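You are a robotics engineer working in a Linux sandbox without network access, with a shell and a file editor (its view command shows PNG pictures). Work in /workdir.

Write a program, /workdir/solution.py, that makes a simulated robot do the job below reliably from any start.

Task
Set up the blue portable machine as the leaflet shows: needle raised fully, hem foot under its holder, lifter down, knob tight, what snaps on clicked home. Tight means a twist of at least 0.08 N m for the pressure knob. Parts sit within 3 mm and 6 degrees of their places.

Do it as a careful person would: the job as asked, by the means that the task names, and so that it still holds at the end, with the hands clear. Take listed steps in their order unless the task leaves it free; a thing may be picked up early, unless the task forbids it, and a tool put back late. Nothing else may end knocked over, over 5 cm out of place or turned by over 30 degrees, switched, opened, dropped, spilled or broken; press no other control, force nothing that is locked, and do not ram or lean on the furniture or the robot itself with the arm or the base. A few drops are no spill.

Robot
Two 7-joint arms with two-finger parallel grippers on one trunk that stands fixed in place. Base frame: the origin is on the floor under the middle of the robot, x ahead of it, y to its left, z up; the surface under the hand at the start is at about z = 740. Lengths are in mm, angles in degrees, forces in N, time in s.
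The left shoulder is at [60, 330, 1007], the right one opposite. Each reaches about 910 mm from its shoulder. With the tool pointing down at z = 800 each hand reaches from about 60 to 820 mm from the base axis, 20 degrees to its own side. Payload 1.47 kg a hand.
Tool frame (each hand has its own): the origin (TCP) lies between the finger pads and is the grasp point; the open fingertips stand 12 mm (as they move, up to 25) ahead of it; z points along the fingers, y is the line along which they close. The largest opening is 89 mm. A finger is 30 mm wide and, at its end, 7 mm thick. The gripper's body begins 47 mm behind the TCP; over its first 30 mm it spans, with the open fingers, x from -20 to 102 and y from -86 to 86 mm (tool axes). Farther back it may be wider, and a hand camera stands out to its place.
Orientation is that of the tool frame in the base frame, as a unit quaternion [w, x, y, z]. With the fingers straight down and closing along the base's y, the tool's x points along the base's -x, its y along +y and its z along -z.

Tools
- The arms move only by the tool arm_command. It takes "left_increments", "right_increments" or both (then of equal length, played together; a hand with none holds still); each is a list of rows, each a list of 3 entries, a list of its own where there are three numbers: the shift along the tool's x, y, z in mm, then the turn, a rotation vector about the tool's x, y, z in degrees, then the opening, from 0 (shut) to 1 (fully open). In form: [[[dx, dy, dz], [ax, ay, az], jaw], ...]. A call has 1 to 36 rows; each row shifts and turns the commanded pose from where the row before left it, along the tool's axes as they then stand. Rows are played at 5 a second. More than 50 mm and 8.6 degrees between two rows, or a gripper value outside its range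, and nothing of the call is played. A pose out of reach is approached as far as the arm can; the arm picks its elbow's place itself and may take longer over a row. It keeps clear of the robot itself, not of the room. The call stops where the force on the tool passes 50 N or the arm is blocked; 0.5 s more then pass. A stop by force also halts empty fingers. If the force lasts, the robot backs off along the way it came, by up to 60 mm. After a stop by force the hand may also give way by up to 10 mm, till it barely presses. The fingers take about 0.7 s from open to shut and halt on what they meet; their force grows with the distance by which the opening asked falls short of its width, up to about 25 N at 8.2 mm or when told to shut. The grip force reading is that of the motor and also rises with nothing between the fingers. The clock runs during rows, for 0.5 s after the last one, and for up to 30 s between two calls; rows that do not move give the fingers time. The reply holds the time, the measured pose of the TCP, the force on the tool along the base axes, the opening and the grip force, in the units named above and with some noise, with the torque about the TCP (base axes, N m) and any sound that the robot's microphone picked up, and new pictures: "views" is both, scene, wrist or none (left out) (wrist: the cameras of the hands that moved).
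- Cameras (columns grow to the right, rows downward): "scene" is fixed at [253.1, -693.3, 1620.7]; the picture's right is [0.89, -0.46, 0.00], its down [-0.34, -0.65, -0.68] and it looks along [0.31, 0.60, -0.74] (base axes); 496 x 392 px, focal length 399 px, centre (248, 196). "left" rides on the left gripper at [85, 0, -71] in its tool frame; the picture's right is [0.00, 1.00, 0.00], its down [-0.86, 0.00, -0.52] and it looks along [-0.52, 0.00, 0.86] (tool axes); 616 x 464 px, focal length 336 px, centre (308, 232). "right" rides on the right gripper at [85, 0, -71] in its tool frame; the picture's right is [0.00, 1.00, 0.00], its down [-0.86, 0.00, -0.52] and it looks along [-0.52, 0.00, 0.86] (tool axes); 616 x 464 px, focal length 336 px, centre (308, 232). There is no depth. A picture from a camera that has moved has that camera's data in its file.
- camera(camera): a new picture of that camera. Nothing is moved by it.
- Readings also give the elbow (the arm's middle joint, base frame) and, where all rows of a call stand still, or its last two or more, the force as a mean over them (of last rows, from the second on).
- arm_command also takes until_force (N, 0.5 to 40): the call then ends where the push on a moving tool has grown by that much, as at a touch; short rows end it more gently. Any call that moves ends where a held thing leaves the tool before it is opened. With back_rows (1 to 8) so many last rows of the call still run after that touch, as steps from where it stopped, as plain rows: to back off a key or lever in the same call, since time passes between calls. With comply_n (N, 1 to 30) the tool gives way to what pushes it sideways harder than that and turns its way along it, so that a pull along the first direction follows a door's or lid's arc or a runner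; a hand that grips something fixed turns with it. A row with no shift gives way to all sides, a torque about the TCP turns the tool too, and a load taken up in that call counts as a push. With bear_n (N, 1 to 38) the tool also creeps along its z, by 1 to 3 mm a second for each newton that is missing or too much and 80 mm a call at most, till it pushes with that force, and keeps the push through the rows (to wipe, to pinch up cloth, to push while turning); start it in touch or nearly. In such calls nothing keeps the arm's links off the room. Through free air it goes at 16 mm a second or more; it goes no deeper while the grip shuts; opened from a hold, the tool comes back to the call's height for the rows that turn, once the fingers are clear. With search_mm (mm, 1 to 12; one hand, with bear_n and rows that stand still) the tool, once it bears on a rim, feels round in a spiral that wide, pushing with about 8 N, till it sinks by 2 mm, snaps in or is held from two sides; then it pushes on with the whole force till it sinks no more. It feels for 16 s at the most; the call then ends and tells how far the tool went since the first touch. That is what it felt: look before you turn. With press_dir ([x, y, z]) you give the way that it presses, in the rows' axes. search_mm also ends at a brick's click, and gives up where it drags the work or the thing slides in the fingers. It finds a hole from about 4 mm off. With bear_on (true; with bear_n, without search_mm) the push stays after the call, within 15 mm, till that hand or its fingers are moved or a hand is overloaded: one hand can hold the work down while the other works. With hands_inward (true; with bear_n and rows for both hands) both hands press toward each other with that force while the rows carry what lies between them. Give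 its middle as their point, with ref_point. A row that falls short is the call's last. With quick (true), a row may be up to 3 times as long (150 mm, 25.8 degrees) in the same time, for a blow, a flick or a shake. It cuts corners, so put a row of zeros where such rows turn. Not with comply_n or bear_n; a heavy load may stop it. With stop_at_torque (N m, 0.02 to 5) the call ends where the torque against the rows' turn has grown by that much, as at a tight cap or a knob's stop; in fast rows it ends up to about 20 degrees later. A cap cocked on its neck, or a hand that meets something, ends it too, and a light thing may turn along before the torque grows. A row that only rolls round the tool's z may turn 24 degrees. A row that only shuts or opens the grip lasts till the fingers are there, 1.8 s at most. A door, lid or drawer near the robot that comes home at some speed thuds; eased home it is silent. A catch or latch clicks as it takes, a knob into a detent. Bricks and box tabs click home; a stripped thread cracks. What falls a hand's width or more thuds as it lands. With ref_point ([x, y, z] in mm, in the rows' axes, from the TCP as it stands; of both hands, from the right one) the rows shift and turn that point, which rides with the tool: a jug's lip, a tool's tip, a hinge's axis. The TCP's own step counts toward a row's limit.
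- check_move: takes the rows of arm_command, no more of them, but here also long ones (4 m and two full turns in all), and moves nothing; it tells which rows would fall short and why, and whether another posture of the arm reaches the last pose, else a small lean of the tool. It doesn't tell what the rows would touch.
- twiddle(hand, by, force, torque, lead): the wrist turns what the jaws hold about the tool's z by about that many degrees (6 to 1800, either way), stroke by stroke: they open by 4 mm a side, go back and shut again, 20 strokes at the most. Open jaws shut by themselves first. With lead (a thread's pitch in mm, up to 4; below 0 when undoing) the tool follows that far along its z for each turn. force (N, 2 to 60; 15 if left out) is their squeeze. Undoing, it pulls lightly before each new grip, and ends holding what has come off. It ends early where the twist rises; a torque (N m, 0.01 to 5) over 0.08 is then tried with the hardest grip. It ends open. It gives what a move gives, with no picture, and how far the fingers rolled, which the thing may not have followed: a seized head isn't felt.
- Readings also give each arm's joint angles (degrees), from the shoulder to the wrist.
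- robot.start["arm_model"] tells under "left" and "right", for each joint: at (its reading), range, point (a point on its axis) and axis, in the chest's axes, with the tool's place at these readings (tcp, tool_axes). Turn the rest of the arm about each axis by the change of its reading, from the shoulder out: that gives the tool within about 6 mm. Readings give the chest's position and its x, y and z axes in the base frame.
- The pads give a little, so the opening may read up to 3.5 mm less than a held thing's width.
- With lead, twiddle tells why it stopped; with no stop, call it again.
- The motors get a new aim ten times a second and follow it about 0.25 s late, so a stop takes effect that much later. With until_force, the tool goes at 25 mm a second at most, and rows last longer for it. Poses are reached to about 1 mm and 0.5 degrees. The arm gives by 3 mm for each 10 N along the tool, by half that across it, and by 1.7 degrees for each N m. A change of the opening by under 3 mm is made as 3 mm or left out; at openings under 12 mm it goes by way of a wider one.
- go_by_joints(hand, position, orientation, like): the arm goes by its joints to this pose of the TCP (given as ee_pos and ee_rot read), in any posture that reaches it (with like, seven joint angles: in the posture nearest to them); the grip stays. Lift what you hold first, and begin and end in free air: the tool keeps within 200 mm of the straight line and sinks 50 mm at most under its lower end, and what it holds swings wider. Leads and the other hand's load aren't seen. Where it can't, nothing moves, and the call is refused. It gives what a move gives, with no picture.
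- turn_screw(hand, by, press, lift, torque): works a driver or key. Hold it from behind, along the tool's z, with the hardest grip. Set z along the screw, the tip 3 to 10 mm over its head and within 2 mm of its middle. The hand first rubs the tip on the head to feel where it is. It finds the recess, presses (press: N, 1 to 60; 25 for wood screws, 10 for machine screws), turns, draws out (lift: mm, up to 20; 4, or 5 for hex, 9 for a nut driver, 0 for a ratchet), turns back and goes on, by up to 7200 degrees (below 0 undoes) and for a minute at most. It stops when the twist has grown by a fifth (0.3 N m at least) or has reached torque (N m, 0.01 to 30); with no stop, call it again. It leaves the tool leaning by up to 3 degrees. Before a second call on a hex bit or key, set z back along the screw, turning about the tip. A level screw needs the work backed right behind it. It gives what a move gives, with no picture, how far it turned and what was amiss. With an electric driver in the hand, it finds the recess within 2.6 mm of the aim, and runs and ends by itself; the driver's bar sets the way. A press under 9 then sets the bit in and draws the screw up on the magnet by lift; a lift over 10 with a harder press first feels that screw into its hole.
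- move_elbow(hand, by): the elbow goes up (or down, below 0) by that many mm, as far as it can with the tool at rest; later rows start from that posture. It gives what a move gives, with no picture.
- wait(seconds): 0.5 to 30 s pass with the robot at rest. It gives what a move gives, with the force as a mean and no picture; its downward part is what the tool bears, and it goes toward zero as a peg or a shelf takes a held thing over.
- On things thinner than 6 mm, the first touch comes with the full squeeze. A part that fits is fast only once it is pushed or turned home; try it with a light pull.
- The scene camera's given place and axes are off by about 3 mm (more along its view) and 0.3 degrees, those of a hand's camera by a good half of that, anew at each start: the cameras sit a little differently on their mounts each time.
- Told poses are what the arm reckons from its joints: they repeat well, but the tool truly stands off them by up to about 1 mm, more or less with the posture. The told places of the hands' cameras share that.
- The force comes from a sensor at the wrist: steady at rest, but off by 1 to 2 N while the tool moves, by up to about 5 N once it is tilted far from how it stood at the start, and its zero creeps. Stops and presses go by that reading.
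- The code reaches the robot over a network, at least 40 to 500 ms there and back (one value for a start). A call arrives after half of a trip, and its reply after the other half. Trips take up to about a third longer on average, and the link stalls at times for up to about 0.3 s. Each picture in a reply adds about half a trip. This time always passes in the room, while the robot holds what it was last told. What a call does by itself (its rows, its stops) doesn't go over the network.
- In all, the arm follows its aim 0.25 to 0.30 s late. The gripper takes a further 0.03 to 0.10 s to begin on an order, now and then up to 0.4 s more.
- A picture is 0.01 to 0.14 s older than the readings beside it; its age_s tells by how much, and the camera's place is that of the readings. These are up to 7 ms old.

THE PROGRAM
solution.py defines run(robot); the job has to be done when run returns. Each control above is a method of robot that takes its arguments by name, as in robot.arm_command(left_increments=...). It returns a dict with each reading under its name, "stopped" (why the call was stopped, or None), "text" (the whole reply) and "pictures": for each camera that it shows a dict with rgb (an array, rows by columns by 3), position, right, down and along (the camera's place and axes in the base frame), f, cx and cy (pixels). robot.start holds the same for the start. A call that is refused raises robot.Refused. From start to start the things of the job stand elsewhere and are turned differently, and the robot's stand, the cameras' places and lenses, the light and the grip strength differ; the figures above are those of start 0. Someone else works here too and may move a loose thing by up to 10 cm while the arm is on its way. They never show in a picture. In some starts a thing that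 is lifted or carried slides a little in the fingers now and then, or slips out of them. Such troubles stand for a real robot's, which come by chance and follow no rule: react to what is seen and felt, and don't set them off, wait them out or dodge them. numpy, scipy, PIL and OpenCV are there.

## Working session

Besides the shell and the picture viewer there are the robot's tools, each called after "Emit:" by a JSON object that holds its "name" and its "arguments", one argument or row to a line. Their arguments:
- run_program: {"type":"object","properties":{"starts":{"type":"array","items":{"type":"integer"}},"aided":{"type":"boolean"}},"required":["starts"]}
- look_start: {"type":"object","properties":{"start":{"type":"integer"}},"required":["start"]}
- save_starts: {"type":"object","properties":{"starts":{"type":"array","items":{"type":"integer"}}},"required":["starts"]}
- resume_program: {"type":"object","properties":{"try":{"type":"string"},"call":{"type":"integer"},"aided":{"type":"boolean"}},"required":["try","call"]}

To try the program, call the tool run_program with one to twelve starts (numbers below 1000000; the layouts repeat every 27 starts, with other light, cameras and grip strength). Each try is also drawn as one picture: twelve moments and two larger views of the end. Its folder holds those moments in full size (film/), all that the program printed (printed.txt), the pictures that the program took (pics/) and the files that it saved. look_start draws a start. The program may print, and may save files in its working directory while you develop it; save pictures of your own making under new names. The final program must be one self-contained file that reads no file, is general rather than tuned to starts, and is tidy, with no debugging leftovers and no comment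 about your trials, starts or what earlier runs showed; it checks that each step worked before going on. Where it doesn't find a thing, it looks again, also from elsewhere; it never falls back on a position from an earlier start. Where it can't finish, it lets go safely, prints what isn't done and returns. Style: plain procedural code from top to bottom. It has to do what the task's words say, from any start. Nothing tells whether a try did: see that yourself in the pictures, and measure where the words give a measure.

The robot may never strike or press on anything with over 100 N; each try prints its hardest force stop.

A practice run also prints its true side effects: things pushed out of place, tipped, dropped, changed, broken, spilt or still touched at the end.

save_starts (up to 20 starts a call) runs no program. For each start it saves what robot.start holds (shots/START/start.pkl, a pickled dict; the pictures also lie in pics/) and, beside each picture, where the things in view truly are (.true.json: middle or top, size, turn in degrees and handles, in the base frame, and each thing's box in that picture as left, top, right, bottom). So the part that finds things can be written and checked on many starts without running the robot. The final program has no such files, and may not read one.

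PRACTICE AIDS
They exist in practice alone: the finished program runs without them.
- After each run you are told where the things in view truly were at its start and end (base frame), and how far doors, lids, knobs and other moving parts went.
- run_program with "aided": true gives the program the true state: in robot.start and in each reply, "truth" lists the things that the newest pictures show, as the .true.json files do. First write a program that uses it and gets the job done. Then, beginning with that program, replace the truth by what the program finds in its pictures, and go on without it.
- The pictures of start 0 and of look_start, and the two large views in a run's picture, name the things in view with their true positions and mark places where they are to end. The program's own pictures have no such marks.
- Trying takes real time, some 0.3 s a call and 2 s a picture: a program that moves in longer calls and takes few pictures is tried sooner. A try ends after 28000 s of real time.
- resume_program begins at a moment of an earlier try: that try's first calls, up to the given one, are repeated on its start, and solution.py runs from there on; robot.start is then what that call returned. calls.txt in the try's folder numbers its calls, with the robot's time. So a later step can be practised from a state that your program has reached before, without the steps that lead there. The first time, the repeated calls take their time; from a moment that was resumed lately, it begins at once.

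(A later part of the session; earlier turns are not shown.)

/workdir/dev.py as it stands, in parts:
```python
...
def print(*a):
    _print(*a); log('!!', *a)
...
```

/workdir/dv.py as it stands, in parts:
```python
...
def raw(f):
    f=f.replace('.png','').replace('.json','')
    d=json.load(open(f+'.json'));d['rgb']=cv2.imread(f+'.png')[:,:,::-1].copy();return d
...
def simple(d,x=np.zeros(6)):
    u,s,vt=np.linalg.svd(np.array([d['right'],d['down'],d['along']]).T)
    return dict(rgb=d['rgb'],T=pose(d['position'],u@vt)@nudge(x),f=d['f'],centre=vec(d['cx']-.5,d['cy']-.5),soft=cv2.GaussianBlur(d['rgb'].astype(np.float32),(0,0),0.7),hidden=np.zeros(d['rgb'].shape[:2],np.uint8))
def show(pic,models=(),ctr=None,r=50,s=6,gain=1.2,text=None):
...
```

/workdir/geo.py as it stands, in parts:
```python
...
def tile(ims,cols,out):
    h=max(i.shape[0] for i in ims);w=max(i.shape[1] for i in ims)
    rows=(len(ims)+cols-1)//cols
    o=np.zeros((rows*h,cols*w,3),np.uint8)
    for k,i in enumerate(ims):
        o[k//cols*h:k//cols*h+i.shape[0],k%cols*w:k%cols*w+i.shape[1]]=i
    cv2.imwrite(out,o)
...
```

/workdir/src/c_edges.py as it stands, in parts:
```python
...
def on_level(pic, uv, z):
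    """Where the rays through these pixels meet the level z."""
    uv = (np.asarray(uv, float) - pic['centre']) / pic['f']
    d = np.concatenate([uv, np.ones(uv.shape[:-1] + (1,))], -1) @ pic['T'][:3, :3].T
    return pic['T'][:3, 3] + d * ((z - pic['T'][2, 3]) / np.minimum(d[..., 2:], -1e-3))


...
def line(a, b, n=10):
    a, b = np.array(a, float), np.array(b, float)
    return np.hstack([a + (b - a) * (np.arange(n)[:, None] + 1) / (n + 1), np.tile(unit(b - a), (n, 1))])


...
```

```bash
cd /workdir && cat src/j_grip.py src/k_place.py
```

```text
# ---------------------------------------------------------------- taking things up

def corner_at(point, R, width):
    """The tool's pose, with these axes, that has the lower corners of the fingers on both sides of a point."""
    return pose(point - R @ vec(-15, 0, tip_depth(width)), R)


def hold(width, height, lean, x=0.0, y=0.0, yaw=0, skews=(0,), cost=0):
    """A grip in a part's frame, with the fingers' lower corner at this height on both sides of (x, y).

    The jaws may come askew by the given angles, and turn the part as they shut."""
    corner = vec(-0.5 - 15 * max(0, 1 - lean / 25), 0, height)
    G = flat(x, y, 0, yaw) @ corner_at(corner, aim(0, lean), width)
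    return dict(G=G, width=width, height=height, centre=vec(x, y, 0), skews=skews, cost=cost)


def grip_way(kind, P, grip):
    """The poses from which a part at P is looked at, looked at again and gripped."""
    T, height = P @ grip['G'], PARTS[kind]['size'][2]
    above = shifted(T, (height - grip['height'] + 12) * Z)
    first = view_pose(P[:3, 3] + height * Z - 20 * ahead(T), 160 + radius(kind), T[:3, :3])
    return [shifted(first, max(0, above[2, 3] + 10 - first[2, 3]) * Z), above, T]


def grip_options(thing, hand, grip, cost):
    kind, P, options = thing['kind'], thing['T'], []
    straight = bearing(hand, P[:3, 3]) - yaw_of(P)
    for skew in straight + np.arange(-105, 106, 15) if kind in ROUND else grip['skews']:
        first, above, T = grip_way(kind, swung(P, at(P, grip['centre']), Z, skew), grip)
        awkward = 0.4 * abs(skew - straight) if kind in ROUND else 3 * abs(skew)
        width = min(WIDEST, grip['width'] + 12 + (kind not in ROUND) * 0.5 * abs(skew))
        for start, more in ((first, 0), (shifted(above, 45 * Z), 120)):
            options.append(dict(hand=hand, way=[start, above, T], width=width, cost=cost + grip['cost'] + awkward + more,
                                thing=thing, grip=grip, skew=skew))
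    return options


def holding(hand):
    held = S[hand]['held']
    if held and not held['width'] - 4.5 < S[hand]['width'] < held['width'] + 3:
        S[hand]['held'] = None
    return bool(S[hand]['held'])


def take(step, plan):
    """From the plan's first pose, look at the thing, grip it and lift it."""
    hand, thing, grip, kind = plan['hand'], plan['thing'], plan['grip'], step['kind']
    jaws(hand, plan['width'])
    first = look(hand)
    seen = [t for t in notice(first, [kind], thing['T'][:3, 3], 130) if t['kind'] == kind and apart(t['T'], thing['T']) < 14]
    if not seen:
        S['things'] = [t for t in S['things'] if t is not thing]
        raise Trouble('the %s is not where it was seen' % step['name'])
    seen[0]['close'] = True
    if not may_be(seen[0], step):
        raise Trouble('this %s has other thread' % kind)
    P = seen[0]['T'] = locate([first], kind, seen[0]['T'])[0]
    if kind in ROUND:
        P = flat(*P[:3, 3], yaw_of(thing['T']))
    elif abs(wrap(yaw_of(P) - yaw_of(thing['T']))) > 12 or P[:3, 2] @ thing['T'][:3, 2] < 0.99:
        raise Trouble('the %s lies otherwise than it seemed' % step['name'])
    go(hand, grip_way(kind, swung(P, at(P, grip['centre']), Z, plan['skew']), grip)[1], rest=1)
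    Q, share = locate([first, look(hand)], kind, P)
    if share < 0.5 or apart(P, Q) > 3:
        raise Trouble('the %s does not stay where it was seen' % step['name'])
    Q = swung(Q, at(Q, grip['centre']), Z, plan['skew'])
    T = shifted(Q @ grip['G'], max(0, TABLE + 0.5 - Q[2, 3] - grip['height']) * Z)
    above = shifted(T, (here(hand)[2, 3] - T[2, 3]) * Z)
    go(hand, above)
    if feel(hand, T, 6, step=5) and here(hand)[2, 3] > T[2, 3] + 2:
        go(hand, above)
        raise Trouble('the fingers met something on their way to the %s' % step['name'])
    settle(hand, T)
    jaws(hand, 0)
    S[hand]['held'] = dict(kind=kind, G=inv(Q) @ here(hand), width=grip['width'])
    if not holding(hand):
        jaws(hand, plan['width'])
        go(hand, above)
        raise Trouble('the jaws did not shut on the %s' % step['name'])
    S['things'] = [t for t in S['things'] if t is not seen[0]]
    lift(hand, 20, step=5)
    lift(hand, 25)


def measure_held(hand, pic):
    """Find how the part truly sits in the fingers; gives the picture with the part masked."""
    if not holding(hand):
        raise Trouble('the part has left the fingers')
    held = S[hand]['held']
    shape, P = PARTS[held['kind']], pic['tool'] @ inv(held['G'])
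    twist = 0.01 if held['kind'] in ROUND else 1.5
    Q, share = fit_part([pic], shape, P, (1.5, 0.8, 0.8, 0.4, 0.4, twist), (5, 3, 2, 1.5))
    if share < 0.55:
        guesses = [P @ nudge(vec(x, 0, z, 0, tilt, 0)) for x in range(-8, 9) for z in range(-12, 7, 3) for tilt in range(-16, 17, 4)]
        edges = edges_seen(shape, P, pic)
        P = guesses[np.argmax(edge_support(pic, np.array([placed(G, edges) for G in guesses])))]
        Q, share = fit_part([pic], shape, P, (1.5, 0.8, 2, 1, 3, twist))
    if share < 0.4:
        raise Trouble('the part does not show between the fingers as it should')
    held['G'] = inv(Q) @ pic['tool']
    return masked(pic, Q, shape['boxes'])


def let_go(hand, rise):
    jaws(hand, S[hand]['held']['width'] + 7)
    S[hand]['held'] = None
    lift(hand, rise, step=8)


def bare_spots(pic, reach):
    """Places in front of the machine where the picture shows nothing but table within reach."""
    pic = in_the_open(pic)
    disc = np.vstack([ring(r, 0)[:, :3] for r in np.arange(5, reach + 1, 8)])
    spots = [at(S['machine'], (x, y, 0)) for x in range(-100, -260, -30) for y in range(-240, 280, 40)]
    return [p for p in spots if shows(pic, p + disc).mean() > 0.9 and coloured(pic, p + disc, 'wood') > 0.8
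            and np.mean(likeness(sample(pic['tone'], project(pic, p + disc)), 'wood')[shows(pic, p + disc)] < 0.2) < 0.01]


def set_down(hand, wish=lambda P: 0):
    """Put the held part on the bare table, in a pose P that has little of wish(P)."""
    held = S[hand]['held']
    kind, options = held['kind'], []
    lean = np.degrees(np.arccos(-held['G'][2, 2]))
    for y in (30, -150, 200):
        pic = look_at(at(S['machine'], (-170 - 3 * (lean - 31), y, 0)), 380, (lean,), (hand,))
        for spot in bare_spots(measure_held(hand, pic), radius(kind) + 22):
            for yaw in range(0, 360, 20):
                P = flat(*spot, yaw)
                T = P @ held['G']
                if abs(wrap(np.degrees(np.arctan2(*ahead(T)[1::-1])) - bearing(hand, spot))) < (110 if lean > 20 else 181):
                    options.append(dict(hand=hand, way=[shifted(T, 40 * Z), T], width=held['width'] + 7, cost=wish(P), P=P))
        if options:
            break
    plan = begin_at(options, 'a bare place on the table')
    measure_held(hand, look(hand))
    T = plan['P'] @ held['G']
    go(hand, shifted(T, 8 * Z))
    feel(hand, shifted(T, -3 * Z), 4)
    P = here(hand) @ inv(held['G'])
    let_go(hand, PARTS[kind]['size'][2] + 15)
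    S['things'].append(dict(kind=kind, T=flat(*P[:2, 3], TABLE, yaw_of(P)), score=1, close=False, red=0, yellow=0))


def fetch(step):
    """Take the step's part in a grip with which it can be put in place; gives the hand."""
    for hand in HANDS:
        if holding(hand):
            return hand
    onward = {}
    for hand in HANDS:
        for k, grip in enumerate(step['holds']):
            plan = choose(seat_options(step, hand, grip), False)
            onward[hand, k] = 0.5 * plan['cost'] if plan else None
    final = [(hand, step['holds'][k]) for (hand, k), cost in onward.items() if cost is not None]
    options = []
    for thing in seek(step):
        doubt = 150 * max(0, 0.8 - thing['score']) + 150 * (thread_of(thing) != step.get('thread', thread_of(thing)))
        for (hand, k), cost in onward.items():
            options += grip_options(thing, hand, step['holds'][k], doubt + (400 if cost is None else cost))
        for hand in HANDS:
            for grip in step.get('other holds', []):
                options += grip_options(thing, hand, grip, doubt + 400)
    plan = begin_at(options, 'the ' + step['name'])
    take(step, plan)
    if any(hand == plan['hand'] and grip is plan['grip'] for hand, grip in final):
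        return plan['hand']

    def wish(P):
        costs = [abs(wrap(np.degrees(np.arctan2(*ahead(P @ grip['G'])[1::-1])) - bearing(hand, P[:3, 3]))) * (step['kind'] not in ROUND)
                 + 0.3 * abs(np.linalg.norm((P[:3, 3] - SHOULDER[hand])[:2]) - 520) for hand, grip in final]
        return 1.5 * min(costs)

    set_down(plan['hand'], wish)
    return None


# ---------------------------------------------------------------- putting parts in place

def seat_way(step, T):
    """The poses from which the tool looks at a seat, stands over it, and is at it."""
    above = shifted(T, step['rise'] * Z)
    return [shifted(above, step['up'] * Z - step['back'] * ahead(T)), above, T]


def seat_options(step, hand, grip):
    seat, options = S['machine'] @ step['seat'] @ flat(0, step['slide'], 0), []
    straight = bearing(hand, seat[:3, 3]) - yaw_of(seat)
    for yaw in straight + np.arange(-60, 61, 10) if step['free'] else [0]:
        T = seat @ flat(0, 0, 0, yaw) @ grip['G']
        way = seat_way(step, T) + [swung(T, seat[:3, 3], Z, a) for a in step['swings']]
        options.append(dict(hand=hand, way=way, width=grip['width'] + 7, yaw=yaw, cost=0.4 * abs(yaw - straight) * step['free']))
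    return options


def line_up(hand, step):
    """Bring the held part near its seat and measure both in one picture; gives the part's pose when it is there."""
    plan = begin_at(seat_options(step, hand, S[hand]['held']), 'the place of the ' + step['name'], False)
    find_marks(measure_held(hand, look(hand)), step['seat'][:3, 3])
    return S['machine'] @ step['seat'] @ flat(0, step['slide'], 0, plan['yaw'])


def height_over(hand, P):
    """How high the held part is over the pose P."""
    return (here(hand) @ inv(S[hand]['held']['G']))[2, 3] - P[2, 3]


def lower(hand, step, P):
    """Lower the held part to P, feeling for the way in if it lands on a rim; gives how high it stays."""
    held = S[hand]['held']
    go(hand, shifted(P @ held['G'], step['rise'] * Z), rest=1)
    measure_held(hand, look(hand))
    T = P @ held['G']
    go(hand, shifted(T, (step['entry'] + 3) * Z), step=8, rest=1)
    settle(hand, shifted(T, (step['entry'] + 3) * Z))
    for _ in range(3):
        feel(hand, shifted(here(hand), (-step['past'] - height_over(hand, P)) * Z), 6)
        if height_over(hand, P) < step['stuck']:
            break
        bear(hand, -Z, 10, search_mm=4)
    return height_over(hand, P)


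def push_home(hand, direction, force, clicks):
    """Push harder and harder till there are more than this many clicks; tells whether there are."""
    for share in (0.5, 0.75, 1):
        if S['clicks'] == clicks:
            bear(hand, direction, share * force, rows=8)
    return S['clicks'] > clicks


def press_on(hand, step, P, force):
    """Press on the part at P with the fingertips, from over it; gives how high it then stands."""
    gap, y, height = step['press']
    T = corner_at(at(P, (0, y, height - 1)), here(hand)[:3, :3], gap)
    above = shifted(T, (here(hand)[2, 3] - T[2, 3]) * Z)
    go(hand, above)
    jaws(hand, gap)
    feel(hand, shifted(T, -4 * Z), 5, step=5)
    push_home(hand, -Z, force, S['clicks'])
    high = here(hand)[2, 3] - T[2, 3]
    go(hand, above, step=8)
    return high


def inspect(hand, step, P):
    """Step back from a part that was put at P and look at it; gives its true pose."""
    go(hand, shifted(here(hand), step['up'] * Z - step['back'] * ahead(here(hand))), rest=1)
    pic, shape = look(hand), PARTS[step['kind']]
    twist = 0.01 if step['kind'] in ROUND else 3
    Q, share = fit_part([masked(pic, S['machine'], BODY[:1] * (P[2, 3] < TABLE + 100))], shape, P, (2, 2, 2, 1, 1, twist), (6, 4, 2.5, 1.5))
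    if share < 0.4:
        raise Trouble('the %s does not show in its place' % step['name'])
    return Q


def note_fitted(step, Q):
    seat = S['machine'] @ step['seat']
    D = inv(seat) @ Q
    if np.linalg.norm(D[:2, 3]) > 2.5 or abs(D[2, 3]) > 4 or (step['kind'] not in ROUND and abs(yaw_of(D)) > 5):
        raise Trouble('the %s is not quite in its place' % step['name'])
    S['fitted'].append((step['kind'], step['seat'] @ flat(D[0, 3], D[1, 3], 0)))


def put_on(hand, step):
    """Set a part on or into its seat from above, and click it home if it snaps on."""
    P, clicks = line_up(hand, step), S['clicks']
    high = lower(hand, step, P)
    if high > step['stuck']:
        go(hand, shifted(P @ S[hand]['held']['G'], step['rise'] * Z), step=8)
        raise Trouble('the %s does not go in' % step['name'])
    if step['push']:
        push_home(hand, -Z, step['push'], clicks)
    let_go(hand, step['rise'] - height_over(hand, P))
    if step['push'] and S['clicks'] == clicks:
        press_on(hand, step, P, 32)
    note_fitted(step, inspect(hand, step, P))
    if step['push'] and S['clicks'] == clicks:
        print('The %s did not click.' % step['name'])


def twist_on(hand):
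    """The twist with which a thing resists being turned clockwise, as seen from above."""
    z = here(hand)[:3, 2]
    return S[hand]['torque'] @ z / z[2]


def screw_on(hand, step):
    """Set the knob on its stud and turn it, stroke by stroke, till it is tight."""
    P, half = line_up(hand, step), step['swings'][0]
    if lower(hand, step, P) > step['stuck']:
        go(hand, shifted(P @ S[hand]['held']['G'], step['rise'] * Z), step=8)
        raise Trouble('the knob does not go on its stud')
    middle, centre, width = here(hand), (here(hand) @ inv(S[hand]['held']['G']))[:3, 3], S[hand]['held']['width']
    start, angle, turned, tight = height_over(hand, P), 0, 0, False

    def arc_to(end):
        sunk = min(start, turned / 360)
        return [shifted(swung(middle, centre, Z, a), -sunk * Z) for a in np.linspace(angle, end, int(abs(end - angle) / 8) + 2)[1:]]

    slack = twist_on(hand)
    while not tight and turned < 3600:
        stopped = glide(hand, *arc_to(-half), degrees=8.5, stop_at_torque=0.1)['stopped']
        for _ in range(6 if stopped or twist_on(hand) - slack > 0.07 else 0):
            glide(hand, swung(here(hand), centre, Z, -1.5), rest=2)
            tight = twist_on(hand) - slack > 0.14
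            if tight:
                break
        now = wrap(yaw_of(here(hand) @ inv(middle)))
        turned, angle = turned + angle - now, now
        S[hand]['held'] = None
        jaws(hand, width + 8)
        if not tight:
            go(hand, *arc_to(half), degrees=8.5)
            angle, slack = half, twist_on(hand)
            if abs(jaws(hand, 0) - width) > 4:
                jaws(hand, width + 8)
                lift(hand, step['rise'])
                raise Trouble('the knob is not between the fingers')
    lift(hand, step['rise'], step=8)
    go(hand, shifted(middle, step['rise'] * Z))
    note_fitted(step, inspect(hand, step, P))
    if not tight:
        print('The knob did not get tight.')


def slide_on(hand, step):
    """Set the extension on its rail, a little left of the bed, and push it along till it clicks."""
    P, clicks = line_up(hand, step), S['clicks']
    if lower(hand, step, P) > step['stuck']:
        go(hand, shifted(P @ S[hand]['held']['G'], step['rise'] * Z), step=8)
        raise Trouble('the extension does not sit on its rail')
    let_go(hand, 45)
    jaws(hand, 0)
    M = S['machine']
    left, options = M[:3, 1], []
    for heading in range(-120, -59, 15):
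        for lean in (35, 45, 60):
            T = corner_at(at(P, (20, 28.5, 14)), M[:3, :3] @ aim(heading, lean), 0)
            T = shifted(T, left * (30 * np.cos(np.radians(lean)) + 10))
            options.append(dict(hand=hand, way=[shifted(T, 60 * Z), T, shifted(T, -32 * left)], width=0, cost=2 * abs(heading + 90) + abs(lean - 45)))
    above, T, end = begin_at(options, 'the side of the extension')['way']
    look(hand)
    go(hand, T)
    feel(hand, end, 5)
    push_home(hand, -left, step['push'], clicks)
    go(hand, T)
    go(hand, above, rest=1)
    pic = look(hand)
    Q, share = fit_part([pic], PARTS['extension'], M @ step['seat'], (3, 3, 1, 0.5, 0.5, 2), (8, 5, 2.5, 1.5))
    note_fitted(step, Q)
    if S['clicks'] == clicks:
        print('The extension did not click.')


def slip_under(hand, step):
    """Slide the foot, toe to the front, along the needle plate till it is under its holder."""
    P = line_up(hand, step)
    T, forward = P @ S[hand]['held']['G'], S['machine'][:3, 0]
    go(hand, shifted(T, 6 * Z - 32 * forward), rest=1)
    find_marks(measure_held(hand, look(hand)), step['seat'][:3, 3])
    P = S['machine'] @ step['seat']
    T = P @ S[hand]['held']['G']
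    go(hand, shifted(T, 2.5 * Z - 30 * forward))
    if feel(hand, shifted(T, 2.5 * Z), 5):
        go(hand, shifted(T, 3 * Z - 30 * forward), seat_way(step, T)[0], step=8)
        raise Trouble('the foot meets something on its way under the holder')
    settle(hand, shifted(T, 2.5 * Z))
    look(hand)
    feel(hand, shifted(T, -2 * Z), 4, step=1.5)
    lift(hand, 0.5)
    jaws(hand, S[hand]['held']['width'] + 4)
    S[hand]['held'] = None
    go(hand, shifted(T, 3 * Z), shifted(T, 4 * Z - 15 * forward), shifted(T, 12 * Z - 30 * forward), step=5)
    note_fitted(step, inspect(hand, dict(step, up=10, back=25), P))
```

```bash
cd /workdir && cat src/l_controls.py src/m_job.py dev.py x4.py build.py dv.py mt.py
```

```text
# ---------------------------------------------------------------- the wheel and the lifter

def mark_angle(pic):
    """The angle of the wheel's red mark, from the back over the top, in degrees."""
    angles = np.arange(0, 360.0, 1.0)
    rays = np.c_[np.cos(np.radians(angles)), 0 * angles, np.sin(np.radians(angles))]
    points = at(S['machine'], WHEEL + rays[:, None] * np.arange(13, 25, 1.0)[:, None])
    redness = np.mean(np.clip(sample(pic['tone'], project(pic, points))[..., 0] - 0.3, 0, 0.6) * shows(pic, points), 1)
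    if redness.max() < 0.1:
        raise Trouble('the red mark of the wheel does not show')
    offsets = wrap(angles - angles[redness.argmax()])
    return angles[redness.argmax()] + np.average(offsets, weights=redness * (np.abs(offsets) < 15))


def wheel_pose(lean, back=0):
    """The tool's pose with its fingers around the wheel and its camera before the wheel's face."""
    R = S['machine'][:3, :3] @ aim(0, lean, -90)
    return pose(at(S['machine'], WHEEL) - R[:, 2] * (13 + back), R)


def raise_needle():
    """Turn the wheel, its top toward the front, till its red mark is on top."""
    options = [dict(hand='right', way=[wheel_pose(lean, 55), wheel_pose(lean), wheel_pose(lean + 50), wheel_pose(lean + 100)],
                    width=WIDEST, cost=abs(lean - 5), lean=lean) for lean in range(-15, 36, 5)]
    first = begin_at(options, 'the wheel', False)['lean']
    hand, lean = 'right', first
    jaws(hand, WIDEST)
    find_marks(look(hand), WINDER)
    go(hand, wheel_pose(lean), step=10, rest=1)
    for _ in range(8):
        todo = (90 - mark_angle(look(hand)) + 45) % 360 - 45
        if abs(todo) < 3:
            break
        if lean + todo > first + 110:
            go(hand, *[wheel_pose(a) for a in np.linspace(lean, first, 14)[1:]])
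            lean, todo = first, min(todo, 100)
        if not 50 < jaws(hand, 0) < 62:
            raise Trouble('the wheel is not between the fingers')
        go(hand, *[wheel_pose(a) for a in np.linspace(lean, lean + todo, int(abs(todo) / 5) + 2)[1:]], rest=1)
        lean += todo
        jaws(hand, WIDEST)
    go(hand, wheel_pose(lean, 55), step=10)
    if abs(todo) >= 3:
        raise Trouble('the red mark of the wheel does not come to the top')


def paddle_at(angle):
    """The pose, in the room, of the lifter when it is turned down by this angle."""
    return S['machine'] @ pose(LIFTER, turn(Y, -angle))


def lifter_angle(pic):
    points = np.array([(x, y, 3.5) for x in np.arange(-57, -34, 3) for y in np.arange(-10, 11, 4)])
    angles = np.arange(-10, 71, 2)
    red = np.array([coloured(pic, at(paddle_at(a), points), 'red') for a in angles])
    if red.max() < 0.4:
        raise Trouble('the lifter does not show')
    return angles[red > red.max() - 0.1].mean()


def lower_lifter():
    """Press the lifter's paddle down along its arc with the shut fingers."""
    options = []
    for hand in HANDS:
        for lean in (84, 88, 92):
            way = [corner_at(at(paddle_at(a), (-53, 0, 3)), S['machine'][:3, :3] @ aim(0, lean), 0) for a in (-8, 20, 52)]
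            options.append(dict(hand=hand, way=[shifted(way[0], -70 * ahead(way[0]))] + way, width=0, cost=abs(lean - 88), lean=lean))
    plan = begin_at(options, 'the lifter', False)
    hand, R = plan['hand'], plan['way'][0][:3, :3]
    jaws(hand, 0)
    lifter_angle(look(hand))
    go(hand, plan['way'][1], step=10)
    for angle in range(0, 61, 5):
        if feel(hand, corner_at(at(paddle_at(angle), (-53, 0, 3)), R, 0), 15):
            break
    go(hand, shifted(here(hand), 6 * Z - 6 * ahead(here(hand))), shifted(here(hand), 10 * Z - 70 * ahead(here(hand))), step=10, rest=1)
    if lifter_angle(look(hand)) < 40:
        raise Trouble('the lifter does not stay down')


# ---------------------------------------------------------------- the job

def part_step(name, kind, seat, holds, entry, **more):
    """seat: the part's place in the machine's frame; entry: how high over it the part first meets the machine;
    stuck: from what height on it has not found its way in; push: the force that clicks it home;
    press: opening, y and height at which fingertips can press on it."""
    step = dict(name=name, kind=kind, seat=flat(*seat), holds=holds, entry=entry, stuck=3.5, past=2.5, rise=entry + 12,
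                back=48, up=8, slide=0, free=seat[2] > TOP, swings=(), push=0, fit=put_on)
    return {**step, **more}


def part_steps():
    """The parts in the leaflet's order."""
    def holds(width, height, *leans):
        return [hold(width, height, lean, cost=25 * k) for k, lean in enumerate(leans)]

    def on_post(side, z):
        return (*SOCKETS[side][:2], z)

    cover_holds = [hold(width, 3.8, lean, 0, RIB, yaw, (0, -15, 15, -30, 30), cost=abs(lean - 25))
                   for width, yaw in ((5.2, 0), (5.2, 180), (25.2, 90), (25.2, -90)) for lean in (10, 25, 38, 52)]
    extension_holds = [hold(57, 26, lean, x, 0, yaw, (0, -10, 10), cost=abs(x) + abs(lean - 25))
                       for yaw in (0, 180) for lean in (0, 25, 40, 55) for x in (0, -20, 20)]
    return [
        part_step('bobbin case', 'case', (0, 0, 38.5), holds(32.5, 7.5, 52), 6, rise=32, press=(24, 0, 13)),
        part_step('wound bobbin', 'bobbin', (0, 0, 42.2), holds(20.8, 6.5, 52), 9.5, rise=28, stuck=7, past=-3.8, thread='red'),
        part_step('hook cover', 'cover', (0, 0, 58.5), [hold(5.2, 3.8, 52, 1, RIB)], 4, back=62, stuck=2.8, push=16,
                  press=(0, 0, 3), **{'other holds': cover_holds}),
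        part_step('bed extension', 'extension', (33, 71.5, 12), [h for h in extension_holds if h['G'][0, 0] > 0], 7, rise=25, slide=17,
                  back=70, up=35, push=24, fit=slide_on, **{'other holds': [h for h in extension_holds if h['G'][0, 0] < 0]}),
        part_step('empty bobbin', 'bobbin', WINDER, holds(20.8, 1.2, 40, 52, 64), 17.5, stuck=6, push=22, press=(8, 0, 11.5), thread=None),
        part_step('pressure knob', 'knob', STUD, holds(26, 3, 27, 38), 15, stuck=10, swings=(45, -45), fit=screw_on),
        *[part_step(side + ' spool post', 'post', on_post(side, 238.5), holds(6, 14, 42, 54), 8.5, stuck=5.5, push=26, press=(8, 0, 13))
          for side in HANDS],
        *[part_step(side + ' felt', 'felt', on_post(side, 251.5), holds(29.5, -1.5, 40, 52), 62, press=(10, 0, 5)) for side in HANDS],
        *[part_step(colour + ' reel', 'reel', on_post(side, 256.5), holds(30, 14, 40, 52), 57, press=(10, 0, 42), thread=colour)
          for side, colour in zip(HANDS, ('red', 'yellow'))],
        *[part_step(side + ' spool cap', 'cap', on_post(side, 298.5), holds(14, 4.5, 40, 52), 15, stuck=11, push=18, press=(16, 0, 4))
          for side in HANDS],
        part_step('hem foot', 'foot', (47.5, 0.5, BED), [hold(14.5, -0.5, lean, 2, cost=lean - 66) for lean in (66, 70)], 0,
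                  rise=2, back=60, up=22, fit=slip_under,
                  **{'other holds': [hold(14.5, -0.5, lean, 8, 0, yaw) for yaw in (0, 180) for lean in (25, 45)]}),
    ]


def fit(step):
    hand = fetch(step)
    for _ in range(3):
        hand = hand or fetch(step)
    if not hand:
        raise Trouble('the %s cannot be gripped as it has to be' % step['name'])
    step['fit'](hand, step)


def persist(action, *what):
    """Do something, trying again after trouble."""
    for tries_left in range(5, -1, -1):
        try:
            return action(*what)
        except Trouble as trouble:
            if not tries_left:
                raise
            print('Trying again:', trouble)
            if isinstance(trouble, Moved):
                find_machine()


def run(robot):
    steps = part_steps()
    try:
        begin(robot)
        notice(find_machine(), PARTS, S['machine'][:3, 3], 450)
        for view in AROUND[2::-1]:
            survey(*view)
        for step in steps[:-1]:
            persist(fit, step)
        persist(raise_needle)
        persist(fit, steps[-1])
        persist(lower_lifter)
    except Trouble as trouble:
        print('Not done:', trouble)
    for hand in HANDS:
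        park(hand)

# ---- development only
import time, pickle, traceback, base64
np.set_printoptions(precision=1, suppress=True, linewidth=200)
KEYS = {(359, 157, 1155): 0, (352, 172, 1133): 1, (380, 92, 1154): 2, (392, 246, 1094): 3, (366, 140, 1112): 4, (383, 87, 1076): 5, (373, 118, 1132): 6, (415, 205, 1081): 7, (337, 201, 1166): 8, (340, 195, 1162): 9, (363, 147, 1155): 10, (372, 122, 1126): 11, (361, 152, 1139): 12, (332, 208, 1182): 13, (362, 147, 1136): 14, (444, 336, 1121): 15, (362, 150, 1138): 16, (346, 184, 1172): 17, (370, 128, 1103): 18, (349, 176, 1119): 19}
DEV = dict(n=-1, pic=-1, h='left', log=open('log.txt', 'w'), clock=0, fit=None)
_print = print
def log(*a):
    _print(*a, file=DEV['log'], flush=True)
def print(*a):
    _print(*a); log('!!', *a)
def start_id(robot):
    p = np.array(robot.start['left_ee_pos'])
    return next((n for k, n in KEYS.items() if np.abs(p - k).max() < 2), None)
_note = note
def note(reply):
    r = _note(reply)
    DEV['n'] += 1; DEV['clock'] = reply['clock']
    extra = [l for l in reply['text'].split('\n') if not l.startswith(('left_', 'right_', 'left joints', 'right joints', 'clock', 'chest', 'It is shown', 'truth', 'stops so far'))]
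    h = DEV['h']
    if DEV['n']:
        log('  #%d t%.0f %s' % (DEV['n'], reply['clock'], h[0]), S[h]['T'][:3, 3], 'F', S[h]['force'], 'tz %.2f' % (S[h]['torque'] @ S[h]['T'][:3, 2]), 'w', S[h]['width'], DEV.pop('what', ''), ' | '.join(extra).replace('; the commanded pose is now the measured one', '')[:300])
    return r
_play = play
def play(hand, rows, **o):
    DEV['h'] = hand; DEV['what'] = ' '.join('%s=%s' % (k, v) for k, v in o.items() if k != 'press_dir')
    return _play(hand, rows, **o)
_travel = travel
def travel(hand, goal):
    DEV['h'] = hand; DEV['what'] = 'travel'
    r = _travel(hand, goal)
    if not r: log('travel refused')
    return r
_look = look
def look(h):
    p = _look(h); DEV['n'] += 1; DEV['pic'] += 1; p['n'] = DEV['pic']
    log('  #%d P%d picture %s w %.1f' % (DEV['n'], p['n'], h, S[h]['width']))
    return p
_fit_edges = fit_edges
def fit_edges(pics, models, *a, **k):
    x, share = _fit_edges(pics, models, *a, **k)
    DEV['fit'] = pics, models(x), share
    return x, share
def overlay(tag):
    pics, models, share = DEV['fit']
    pic = pics[-1]; uv = project(pic, models[-1][:, :3]); ok = shows(pic, models[-1][:, :3])
    if not ok.any(): ok[:] = True
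    r = np.clip(np.ptp(uv[ok], axis=0).max() / 2 + 15, 50, 260); s = 200 / r; o = (uv[ok].max(0) + uv[ok].min(0)) / 2 - r
    im = cv2.warpAffine(pic['rgb'][:, :, ::-1], np.array([[s, 0, -o[0] * s], [0, s, -o[1] * s]]), (400, 400), flags=cv2.INTER_CUBIC)
    im = np.clip(255 * (im / 255 * 1.1) ** 0.8, 0, 255).astype(np.uint8)
    for p, k in zip(np.clip((uv - o) * s, -999, 999), ok):
        cv2.circle(im, (int(p[0] * 8), int(p[1] * 8)), 7, (0, 255, 0) if k else (0, 0, 255), -1, cv2.LINE_AA, 3)
    cv2.putText(im, '%d %s %.2f' % (pic.get('n', -1), tag, share), (3, 14), 0, 0.5, (0, 255, 255), 1)
    cv2.imwrite('dbg_%03d_%s.jpg' % (pic.get('n', -1), tag), im)
    return share
def six(T):
    return np.r_[T[:3, 3], rotvec(T[:3, :3])]
def wrapped(f, after):
    def g(*a, **k):
        t = time.process_time()
        try: r = f(*a, **k)
        except Trouble as e:
            after(e, time.process_time() - t, *a); raise
        after(r, time.process_time() - t, *a)
        return r
    return g
def bad(r): return isinstance(r, Trouble)
calibrate = wrapped(calibrate, lambda r, t, h: (log('mount', h, S[h]['mount'].tolist()), log('cast', h, S[h]['cast'].tolist())))
find_machine = wrapped(find_machine, lambda r, t: bad(r) or log('machine', [*map(float, S['machine'][:3, 3].round(2)), round(float(yaw_of(S['machine'])), 2)]))
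notice = wrapped(notice, lambda r, t, *a: log('notice %.1fs' % t, ' '.join('%s(%d,%d,%d|%d %.2f%s)' % (v['kind'], *v['T'][:3, 3], yaw_of(v['T']), v['score'], ' ' + (thread_of(v) or '') if v['kind'] in ('bobbin', 'reel') else '') for v in r)))
locate = wrapped(locate, lambda r, t, pics, kind, T: log('locate', kind, six(r[0]), '%.2f' % r[1], overlay('loc') and ''))
find_marks = wrapped(find_marks, lambda r, t, *a: log('marks', r if bad(r) else r[0], '%.2f' % overlay('marks'), 'M', S['machine'][:3, 3], '%.2f' % yaw_of(S['machine'])))
begin_at = wrapped(begin_at, lambda r, t, o, what, *a: log('begin_at', what, '%.1fs' % t, r if bad(r) else (r['hand'], 'cost %d' % r['cost'], 'head %d lean %d' % (np.degrees(np.arctan2(*ahead(r['way'][-1])[1::-1])), np.degrees(np.arccos(np.clip(-r['way'][-1][2, 2], -1, 1)))), S[r['hand']]['joints'].round().tolist())))
_measure_held = measure_held
def measure_held(hand, pic):
    G = S[hand]['held'] and S[hand]['held']['G']
    try: return _measure_held(hand, pic)
    finally:
        if S[hand]['held']: log('held moved', six(G @ inv(S[hand]['held']['G'])), '%.2f' % overlay('held'))
lower = wrapped(lower, lambda r, t, *a: log('lowered to', r))
press_on = wrapped(press_on, lambda r, t, *a: log('pressed, high', r))
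inspect = wrapped(inspect, lambda r, t, hand, step, P: log('inspect', '%.2f' % overlay('insp')))
note_fitted = wrapped(note_fitted, lambda r, t, step, Q: log('fitted', step['name'], six(inv(S['machine'] @ step['seat']) @ Q), 'clicks', S['clicks'], overlay('fit') and ''))
mark_angle = wrapped(mark_angle, lambda r, t, pic: log('mark', r))
lifter_angle = wrapped(lifter_angle, lambda r, t, pic: log('lifter', r))
_persist = persist
def persist(action, *what):
    log('=====', action.__name__, what[0]['name'] if what else '', 'call', DEV['n'], 't %.0f' % DEV['clock'], 'cpu %.0f' % time.process_time())
    pickle.dump({k: v for k, v in S.items() if k != 'robot'}, open('state_%04d.pkl' % DEV['n'], 'wb'))
    return _persist(action, *what)
def only(robot, names, views=(2, 1, 0)):
    steps = {s['name']: s for s in part_steps()}
    try:
        begin(robot)
        notice(find_machine(), PARTS, S['machine'][:3, 3], 450)
        for k in views: survey(*AROUND[k])
        for name in names:
            try: persist(fit, steps[name]) if name in steps else persist(globals()[name])
            except Trouble as e:
                print('Not done:', name, e)
                if any(S[h]['held'] for h in HANDS): break
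        for hand in HANDS: park(hand)
    except Exception:
        print(traceback.format_exc())
    _print('\n' * 2000)
def run(robot):
    n = start_id(robot)
    A = ['bobbin case', 'wound bobbin', 'hook cover', 'bed extension']
    B = ['raise_needle', 'hem foot', 'lower_lifter']
    C = ['empty bobbin', 'pressure knob']
    D = ['left spool post', 'left felt', 'red reel', 'left spool cap']
    only(robot, *{6: (A, (2, 0)), 12: (A[2:], (2,)), 7: (B, (0,)), 15: (B[1:], (0,)), 2: (C, (0,)), 13: (D, (1,))}[n])
import glob,sys
src=''.join(open(f).read() for f in sorted(glob.glob('/workdir/src/[a-y]_*.py')))
for f in sys.argv[1:]: src+=open(f).read()
open('/workdir/solution.py','w').write(src)
compile(src,'s','exec')
"""offline helpers"""
import json,glob,pickle,os,sys
import numpy as np,cv2
from geo import tile
def source(names=None):
    fs=sorted(glob.glob('/workdir/src/[a-y]_*.py'))
    return ''.join(open(f).read() for f in fs)
exec(compile(source(),'src','exec'))
def raw(f):
    f=f.replace('.png','').replace('.json','')
    d=json.load(open(f+'.json'));d['rgb']=cv2.imread(f+'.png')[:,:,::-1].copy();return d
def rawn(run,n,h='*'):
    return raw(glob.glob(f'/workdir/runs/{run:03d}_*/pics/{n:03d}_{h}.png')[0])
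def simple(d,x=np.zeros(6)):
    u,s,vt=np.linalg.svd(np.array([d['right'],d['down'],d['along']]).T)
    return dict(rgb=d['rgb'],T=pose(d['position'],u@vt)@nudge(x),f=d['f'],centre=vec(d['cx']-.5,d['cy']-.5),soft=cv2.GaussianBlur(d['rgb'].astype(np.float32),(0,0),0.7),hidden=np.zeros(d['rgb'].shape[:2],np.uint8))
def show(pic,models=(),ctr=None,r=50,s=6,gain=1.2,text=None):
    if isinstance(models,np.ndarray): models=[models]
    uvs=[project(pic,m[...,:3].reshape(-1,3)) for m in models]
    if r is None:
        o=np.zeros(2);size=(int(616*s),int(464*s))
    else:
        if ctr is None: ctr=(uvs[0].max(0)+uvs[0].min(0))/2
        o=np.round(ctr)-r;size=(int(2*r*s),int(2*r*s))
    im=cv2.warpAffine(pic['rgb'][:,:,::-1],np.array([[s,0,-o[0]*s],[0,s,-o[1]*s]],float),size,flags=cv2.INTER_CUBIC)
    im=np.clip(255*(im/255.*gain)**0.8,0,255).astype(np.uint8)
    for uv,col in zip(uvs,[(0,255,0),(255,0,255),(0,255,255),(255,255,0),(0,0,255)]*9):
        for p in np.clip((uv-o)*s,-9999,9999): cv2.circle(im,(int(round(p[0]*8)),int(round(p[1]*8))),8,col,-1,cv2.LINE_AA,3)
    if text: cv2.putText(im,str(text),(3,14),0,0.5,(0,255,255),1)
    return im
np.set_printoptions(precision=2,suppress=True,linewidth=160)
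def rdir(run):
    if isinstance(run,str) and '.' in run: a,b=run.split('.'); return '/workdir/runs/%03d_start%d'%(int(a),int(b))
    return glob.glob('/workdir/runs/%03d_*'%int(run))[0]
def picfiles(run): return sorted([f for f in glob.glob(rdir(run)+'/pics/*.png') if not os.path.basename(f).startswith('000_')],key=lambda f:int(os.path.basename(f).split('_')[0]))
def printed(run): return open(rdir(run)+("/log.txt" if os.path.exists(rdir(run)+"/log.txt") else "/printed.txt")).read()
def mounts(run):
    import re
    return {h:np.array(eval(v)) for h,v in re.findall(r'mount (\w+) (\[.*\])',printed(run))}
def pic(run,k):
    """k-th picture of a run, developed as the program would"""
    import re
    f=picfiles(run)[k];h='left' if 'left' in os.path.basename(f) else 'right'
    w=[float(v) for v in re.findall(r'picture \w+ w (\S+)',printed(run))]
    p=develop(raw(f),mounts(run).get(h,np.zeros(6)),cast(run,h),w[k] if k<len(w) else 88.7);p['hand']=h;p['width']=w[k] if k<len(w) else 88.7
    return p

def truthof(run,k=None):
    """all things seen (latest) up to picture k"""
    T={}
    for f in sorted(glob.glob(rdir(run)+'/truth_*.json'),key=lambda f:int(f.split('_')[-1][:-5])):
        for t in json.load(open(f)):
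            if not any(np.allclose(t['centre'],u['centre'],atol=2) for u in T.get(t['name'],[])): T.setdefault(t['name'],[]).append(t)
    return T
def machine_truth(run):
    import re
    return flat(*eval(re.search(r'machine (\[.*\])',printed(run)).group(1)))

import functools
@functools.lru_cache(None)
def cast(run,h):
    import re
    m=re.search(r'cast %s (\[.*\])'%h,printed(run))
    if m: return np.array(eval(m.group(1)))
    f=[f for f in picfiles(run) if h in os.path.basename(f)][0]
    return colour_cast(develop(raw(f),np.zeros(6),np.zeros(3),88.7))
NAMES={'bobbin case':'case','wound bobbin':'bobbin','unwound bobbin':'bobbin','pressure knob':'knob','spool post':'post','spool felt':'felt','cotton reel':'reel','spool cap':'cap','rolled hem foot':'foot','hook cover':'cover','bed extension':'extension'}
"""python3 mt.py cols files... -> tmp/m.png"""
import sys,cv2
from geo import tile
tile([cv2.imread(f) for f in sys.argv[2:]],int(sys.argv[1]),'tmp/m.png')
```

```bash
cd /workdir && ls runs | tail -12 && cat runs/014_start7/log.txt | cut -c1-260 | head -120; ls runs/014_start7
```

```text
013_start17
013_start2
013_start3
013_start5
013_start8
013_start9
014_start12
014_start13
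014_start15
014_start2
014_start6
014_start7
  #1 t1 l [ 414.5  204.2 1120.9] F [ 0.   0.  -0.1] tz -0.00 w 88.8 travel 
  #2 t5 l [ 439.7  313.3 1129.8] F [-0.9 -0.1  0.5] tz -0.01 w 88.8  
  #3 t5 l [ 439.7  313.4 1130.1] F [-1.   0.   0.6] tz -0.01 w 88.8  
  #4 t6 l [ 439.7  313.4 1130. ] F [-1.2 -0.1  0.6] tz -0.00 w 88.8  
  #5 P0 picture left w 88.8
mount left [-0.37864504495556744, 0.35494684385741365, -1.2509032005699237, -0.0021230869484297307, -0.03407217438858056, 0.03009798370282274]
cast left [0.0348274517059326, 0.009592289924621578, -0.12163134664297104]
  #6 t10 r [ 439.9 -313.6 1129.6] F [-0.4 -0.3  0. ] tz 0.01 w 88.8 travel 
  #7 t11 r [ 439.9 -313.5 1129.7] F [-0.5 -0.5  0. ] tz 0.01 w 88.8  
  #8 t12 r [ 439.9 -313.5 1129.7] F [-0.5 -0.2  0. ] tz 0.00 w 88.8  
  #9 P1 picture right w 88.8
mount right [-0.5567018610000724, -0.6495805358973951, 1.7130972647873617, -0.0008409501660579584, -0.07034241888992374, 0.014130956708494766]
cast right [0.020539950132369977, 0.044781173467636104, 0.08356724679470062]
  #10 t14 r [ 555.4   28.4 1135.3] F [-0.3 -0.3 -0.1] tz 0.00 w 88.8 travel 
begin_at a place to look from 0.0s ('right', 'cost 77', 'head 0 lean 31', [44.0, 8.0, -2.0, 89.0, -23.0, 61.0, 50.0])
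  #11 t16 r [ 555.    29.9 1135. ] F [-0.5 -0.7  0. ] tz 0.00 w 88.8  
  #12 P2 picture right w 88.8
machine [592.33, 37.02, 740.0, -0.15]
notice 5.0s case(532,312,743|0 0.82) foot(459,339,755|-19 0.74) extension(389,-141,740|-61 0.72) cap(611,-373,745|0 0.69) cover(436,118,741|-9 0.69) knob(544,215,744|0 0.67) felt(553,-398,749|0 0.65) felt(554,-387,753|0 0.44)
  #13 t23 r [ 439.7 -314.1 1130.1] F [-0.4 -0.5  0. ] tz 0.01 w 88.8 travel 
  #14 t24 l [517.4 307.6 975.7] F [-1.1 -0.1  0.9] tz -0.01 w 88.8 travel 
begin_at a place to look from 0.0s ('left', 'cost 58', 'head 0 lean 31', [2.0, -20.0, 1.0, 148.0, -4.0, 21.0, 6.0])
  #15 t25 l [517.2 307.4 975.7] F [-0.8  0.4  0.7] tz -0.01 w 88.8  
  #16 P3 picture left w 88.8
notice 3.0s bobbin(501,247,743|0 1.00 ) bobbin(445,266,743|0 0.98 ) case(534,310,748|0 0.88) foot(462,335,758|-18 0.84) knob(545,215,744|0 0.64)
===== raise_needle  call 16 t 25 cpu 9
begin_at the wheel 0.2s no arm reaches the wheel
!! Trying again: no arm reaches the wheel
begin_at the wheel 0.2s no arm reaches the wheel
!! Trying again: no arm reaches the wheel
begin_at the wheel 0.2s no arm reaches the wheel
!! Trying again: no arm reaches the wheel
begin_at the wheel 0.2s no arm reaches the wheel
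!! Trying again: no arm reaches the wheel
begin_at the wheel 0.3s no arm reaches the wheel
!! Trying again: no arm reaches the wheel
begin_at the wheel 0.3s no arm reaches the wheel
!! Not done: raise_needle no arm reaches the wheel
===== fit hem foot call 16 t 25 cpu 10
  #17 t34 l [532.2 312.5 827.1] F [-0.1  1.8 -0.9] tz 0.00 w 88.8 travel 
begin_at the hem foot 0.3s ('left', 'cost 440', 'head 161 lean 44', [30.0, 54.0, -37.0, 72.0, 13.0, 104.0, 154.0])
  #18 t36 l [531.9 312.3 826.7] F [-0.1  2.  -0.5] tz -0.00 w 26.8  
  #19 t36 l [531.9 312.3 826.8] F [ 0.2  2.  -0.8] tz -0.01 w 26.8  
  #20 P4 picture left w 26.8
notice 1.6s bobbin(444,266,743|0 1.00 ) bobbin(501,247,743|0 1.00 ) foot(461,335,756|-18 0.90) case(533,310,743|0 0.68)
locate foot [461.3 336.  756.    0.   -0.  -18.5] 0.91 
  #21 t40 l [475.9 330.9 802.3] F [ 0.2  1.9 -0.8] tz -0.00 w 26.8  
  #22 t40 l [476.  330.9 802.1] F [-0.1  2.  -0.6] tz 0.00 w 26.8  
  #23 P5 picture left w 26.8
locate foot [461.2 335.9 756.    0.    0.  -18.5] 0.93 
  #24 t42 l [476.  330.9 802.1] F [ 0.1  1.8 -0.8] tz 0.01 w 26.8  
  #25 t43 l [476.3 330.8 783.6] F [-0.2  2.1 -0.7] tz -0.00 w 26.8 until_force=6 
  #26 t44 l [476.2 330.9 783.9] F [-0.2  2.1 -0.7] tz -0.00 w 26.8  
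  #27 t45 l [476.2 330.9 783.8] F [-0.2  2.1 -0.7] tz -0.00 w 14.4  
  #28 t47 l [475.6 331.5 804.2] F [ 0.2  1.8 -0.8] tz -0.00 w 14.4  
  #29 t48 l [475.1 331.  828.4] F [-0.3  2.1 -0.7] tz -0.00 w 14.4  
  #30 t50 l [281.5  41.2 998.9] F [-1.5  0.9  1. ] tz -0.01 w 14.4 travel 
begin_at a place to look from 0.1s ('left', 'cost 69', 'head 15 lean 45', [78.0, -24.0, 0.0, 143.0, -48.0, 72.0, 114.0])
  #31 t51 l [281.9  41.3 999. ] F [-1.4  0.9  0.8] tz -0.00 w 14.4  
  #32 P6 picture left w 14.4
held moved [-0.1  0.3 -0.5 -0.  -0.  -0. ] 0.86
  #33 t52 l [ 282.1   41.7 1039.1] F [-1.3  0.8  1.2] tz -0.01 w 14.4 travel 
  #34 t54 l [ 281.8   41.5 1079.7] F [-1.6  1.   1.1] tz -0.00 w 14.4  
travel refused
  #35 t55 l [ 282.4   41.9 1119.8] F [-1.1  1.   1.2] tz -0.01 w 14.4 travel 
  #36 t56 l [ 282.4   41.6 1159. ] F [-1.6  1.   1. ] tz -0.01 w 14.4  
  #37 t60 l [296.2  63.7 952.5] F [ 0.6 -1.1 -0.2] tz -0.01 w 14.4  the left forearm leant on something, up to 24 N | stopped (left hand): the arm was blocked (forearm on something outside)
begin_at a bare place on the table 0.4s stopped (left hand): the arm was blocked (forearm on something outside); the commanded pose is now the measured one
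!! Trying again: stopped (left hand): the arm was blocked (forearm on something outside); the commanded pose is now the measured one
begin_at the place of the hem foot 0.0s no arm reaches the place of the hem foot
!! Trying again: no arm reaches the place of the hem foot
begin_at the place of the hem foot 0.0s no arm reaches the place of the hem foot
!! Trying again: no arm reaches the place of the hem foot
begin_at the place of the hem foot 0.0s no arm reaches the place of the hem foot
!! Trying again: no arm reaches the place of the hem foot
begin_at the place of the hem foot 0.0s no arm reaches the place of the hem foot
!! Trying again: no arm reaches the place of the hem foot
begin_at the place of the hem foot 0.0s no arm reaches the place of the hem foot
!! Not done: hem foot no arm reaches the place of the hem foot
  #38 t62 l [ 440.   313.3 1129.8] F [-1.3  0.3  0.2] tz 0.00 w 14.4 travel 
calls.txt
dbg_004_loc.jpg
dbg_005_loc.jpg
dbg_006_held.jpg
film
film.png
log.txt
pics
printed.txt
solution.py
state_0016.pkl
```

```bash
cd /workdir && tail -12 runs/014_start7/calls.txt | cut -c1-330; ls runs/014_start7/film; cat runs/014_start7/printed.txt | head -30
```

```text
27 45.1 s arm_command
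28 46.7 s arm_command
29 47.9 s arm_command
30 50.4 s go_by_joints
31 51.2 s arm_command
32 51.3 s camera
33 52.5 s go_by_joints
34 53.5 s go_by_joints
35 54.7 s go_by_joints
36 55.7 s go_by_joints
37 60.2 s go_by_joints
38 62.0 s go_by_joints
00_0s.png
01_5s.png
02_11s.png
03_16s.png
04_23s.png
05_34s.png
06_40s.png
07_45s.png
08_50s.png
09_56s.png
10_62s.png
11_62s.png
Trying again: no arm reaches the wheel
Trying again: no arm reaches the wheel
Trying again: no arm reaches the wheel
Trying again: no arm reaches the wheel
Trying again: no arm reaches the wheel
Not done: raise_needle no arm reaches the wheel
Trying again: stopped (left hand): the arm was blocked (forearm on something outside); the commanded pose is now the measured one
Trying again: no arm reaches the place of the hem foot
Trying again: no arm reaches the place of the hem foot
Trying again: no arm reaches the place of the hem foot
Trying again: no arm reaches the place of the hem foot
Not done: hem foot no arm reaches the place of the hem foot
```

View /workdir/runs/014_start7/film.png

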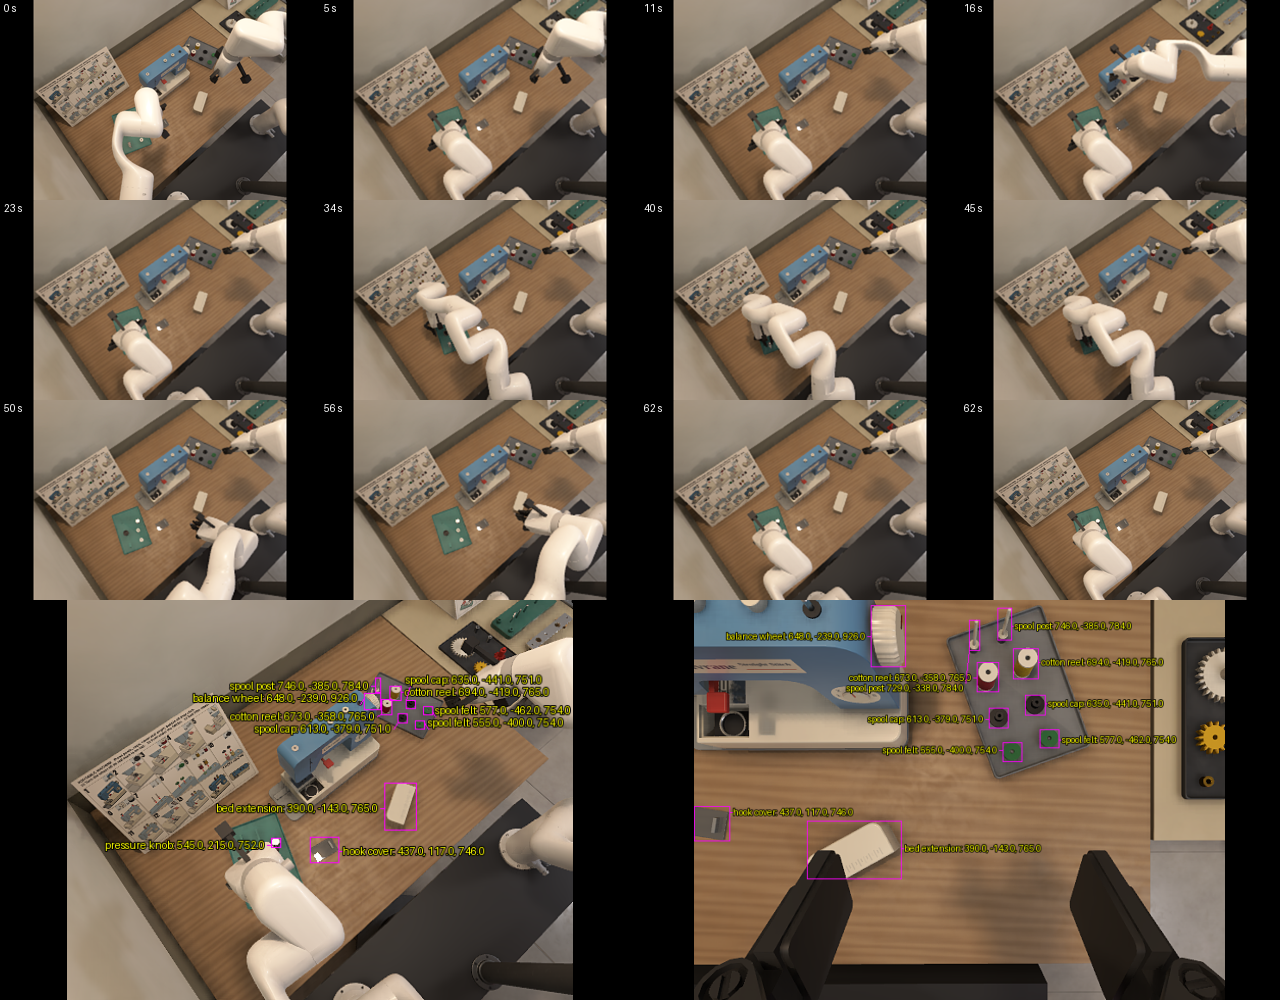

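```bash
cd /workdir && cat > tmp/t.py <<'E'
import sys; sys.path.insert(0,'/workdir')
from dv import *
d=raw('runs/014_start7/pics/000_scene.png'); p=simple(d)
print(d['position'])
for uv in [(412,365),(446,240),(275,392)]:
    print(uv,on_level(p,uv,740))
import glob
ims=[]
for n in (7,6,12,15,2,13):
    d=raw(f'runs/014_start{n}/pics/000_scene.png'); p=simple(d)
    m=[line((x,y,740),(x,y,1500),40) for x,y in ((0,0),(60,330),(60,-330))]
    ims.append(show(p,m,r=None,s=1))
tile(ims,3,'tmp/m.png')
E
python3 tmp/t.py
```

```text
[213.8, 316.6, 1919.0]
(412, 365) [-113.5     2.98  740.  ]
(446, 240) [  55.04 -342.5   740.  ]
(275, 392) [ 78.33 334.3  740.  ]
```

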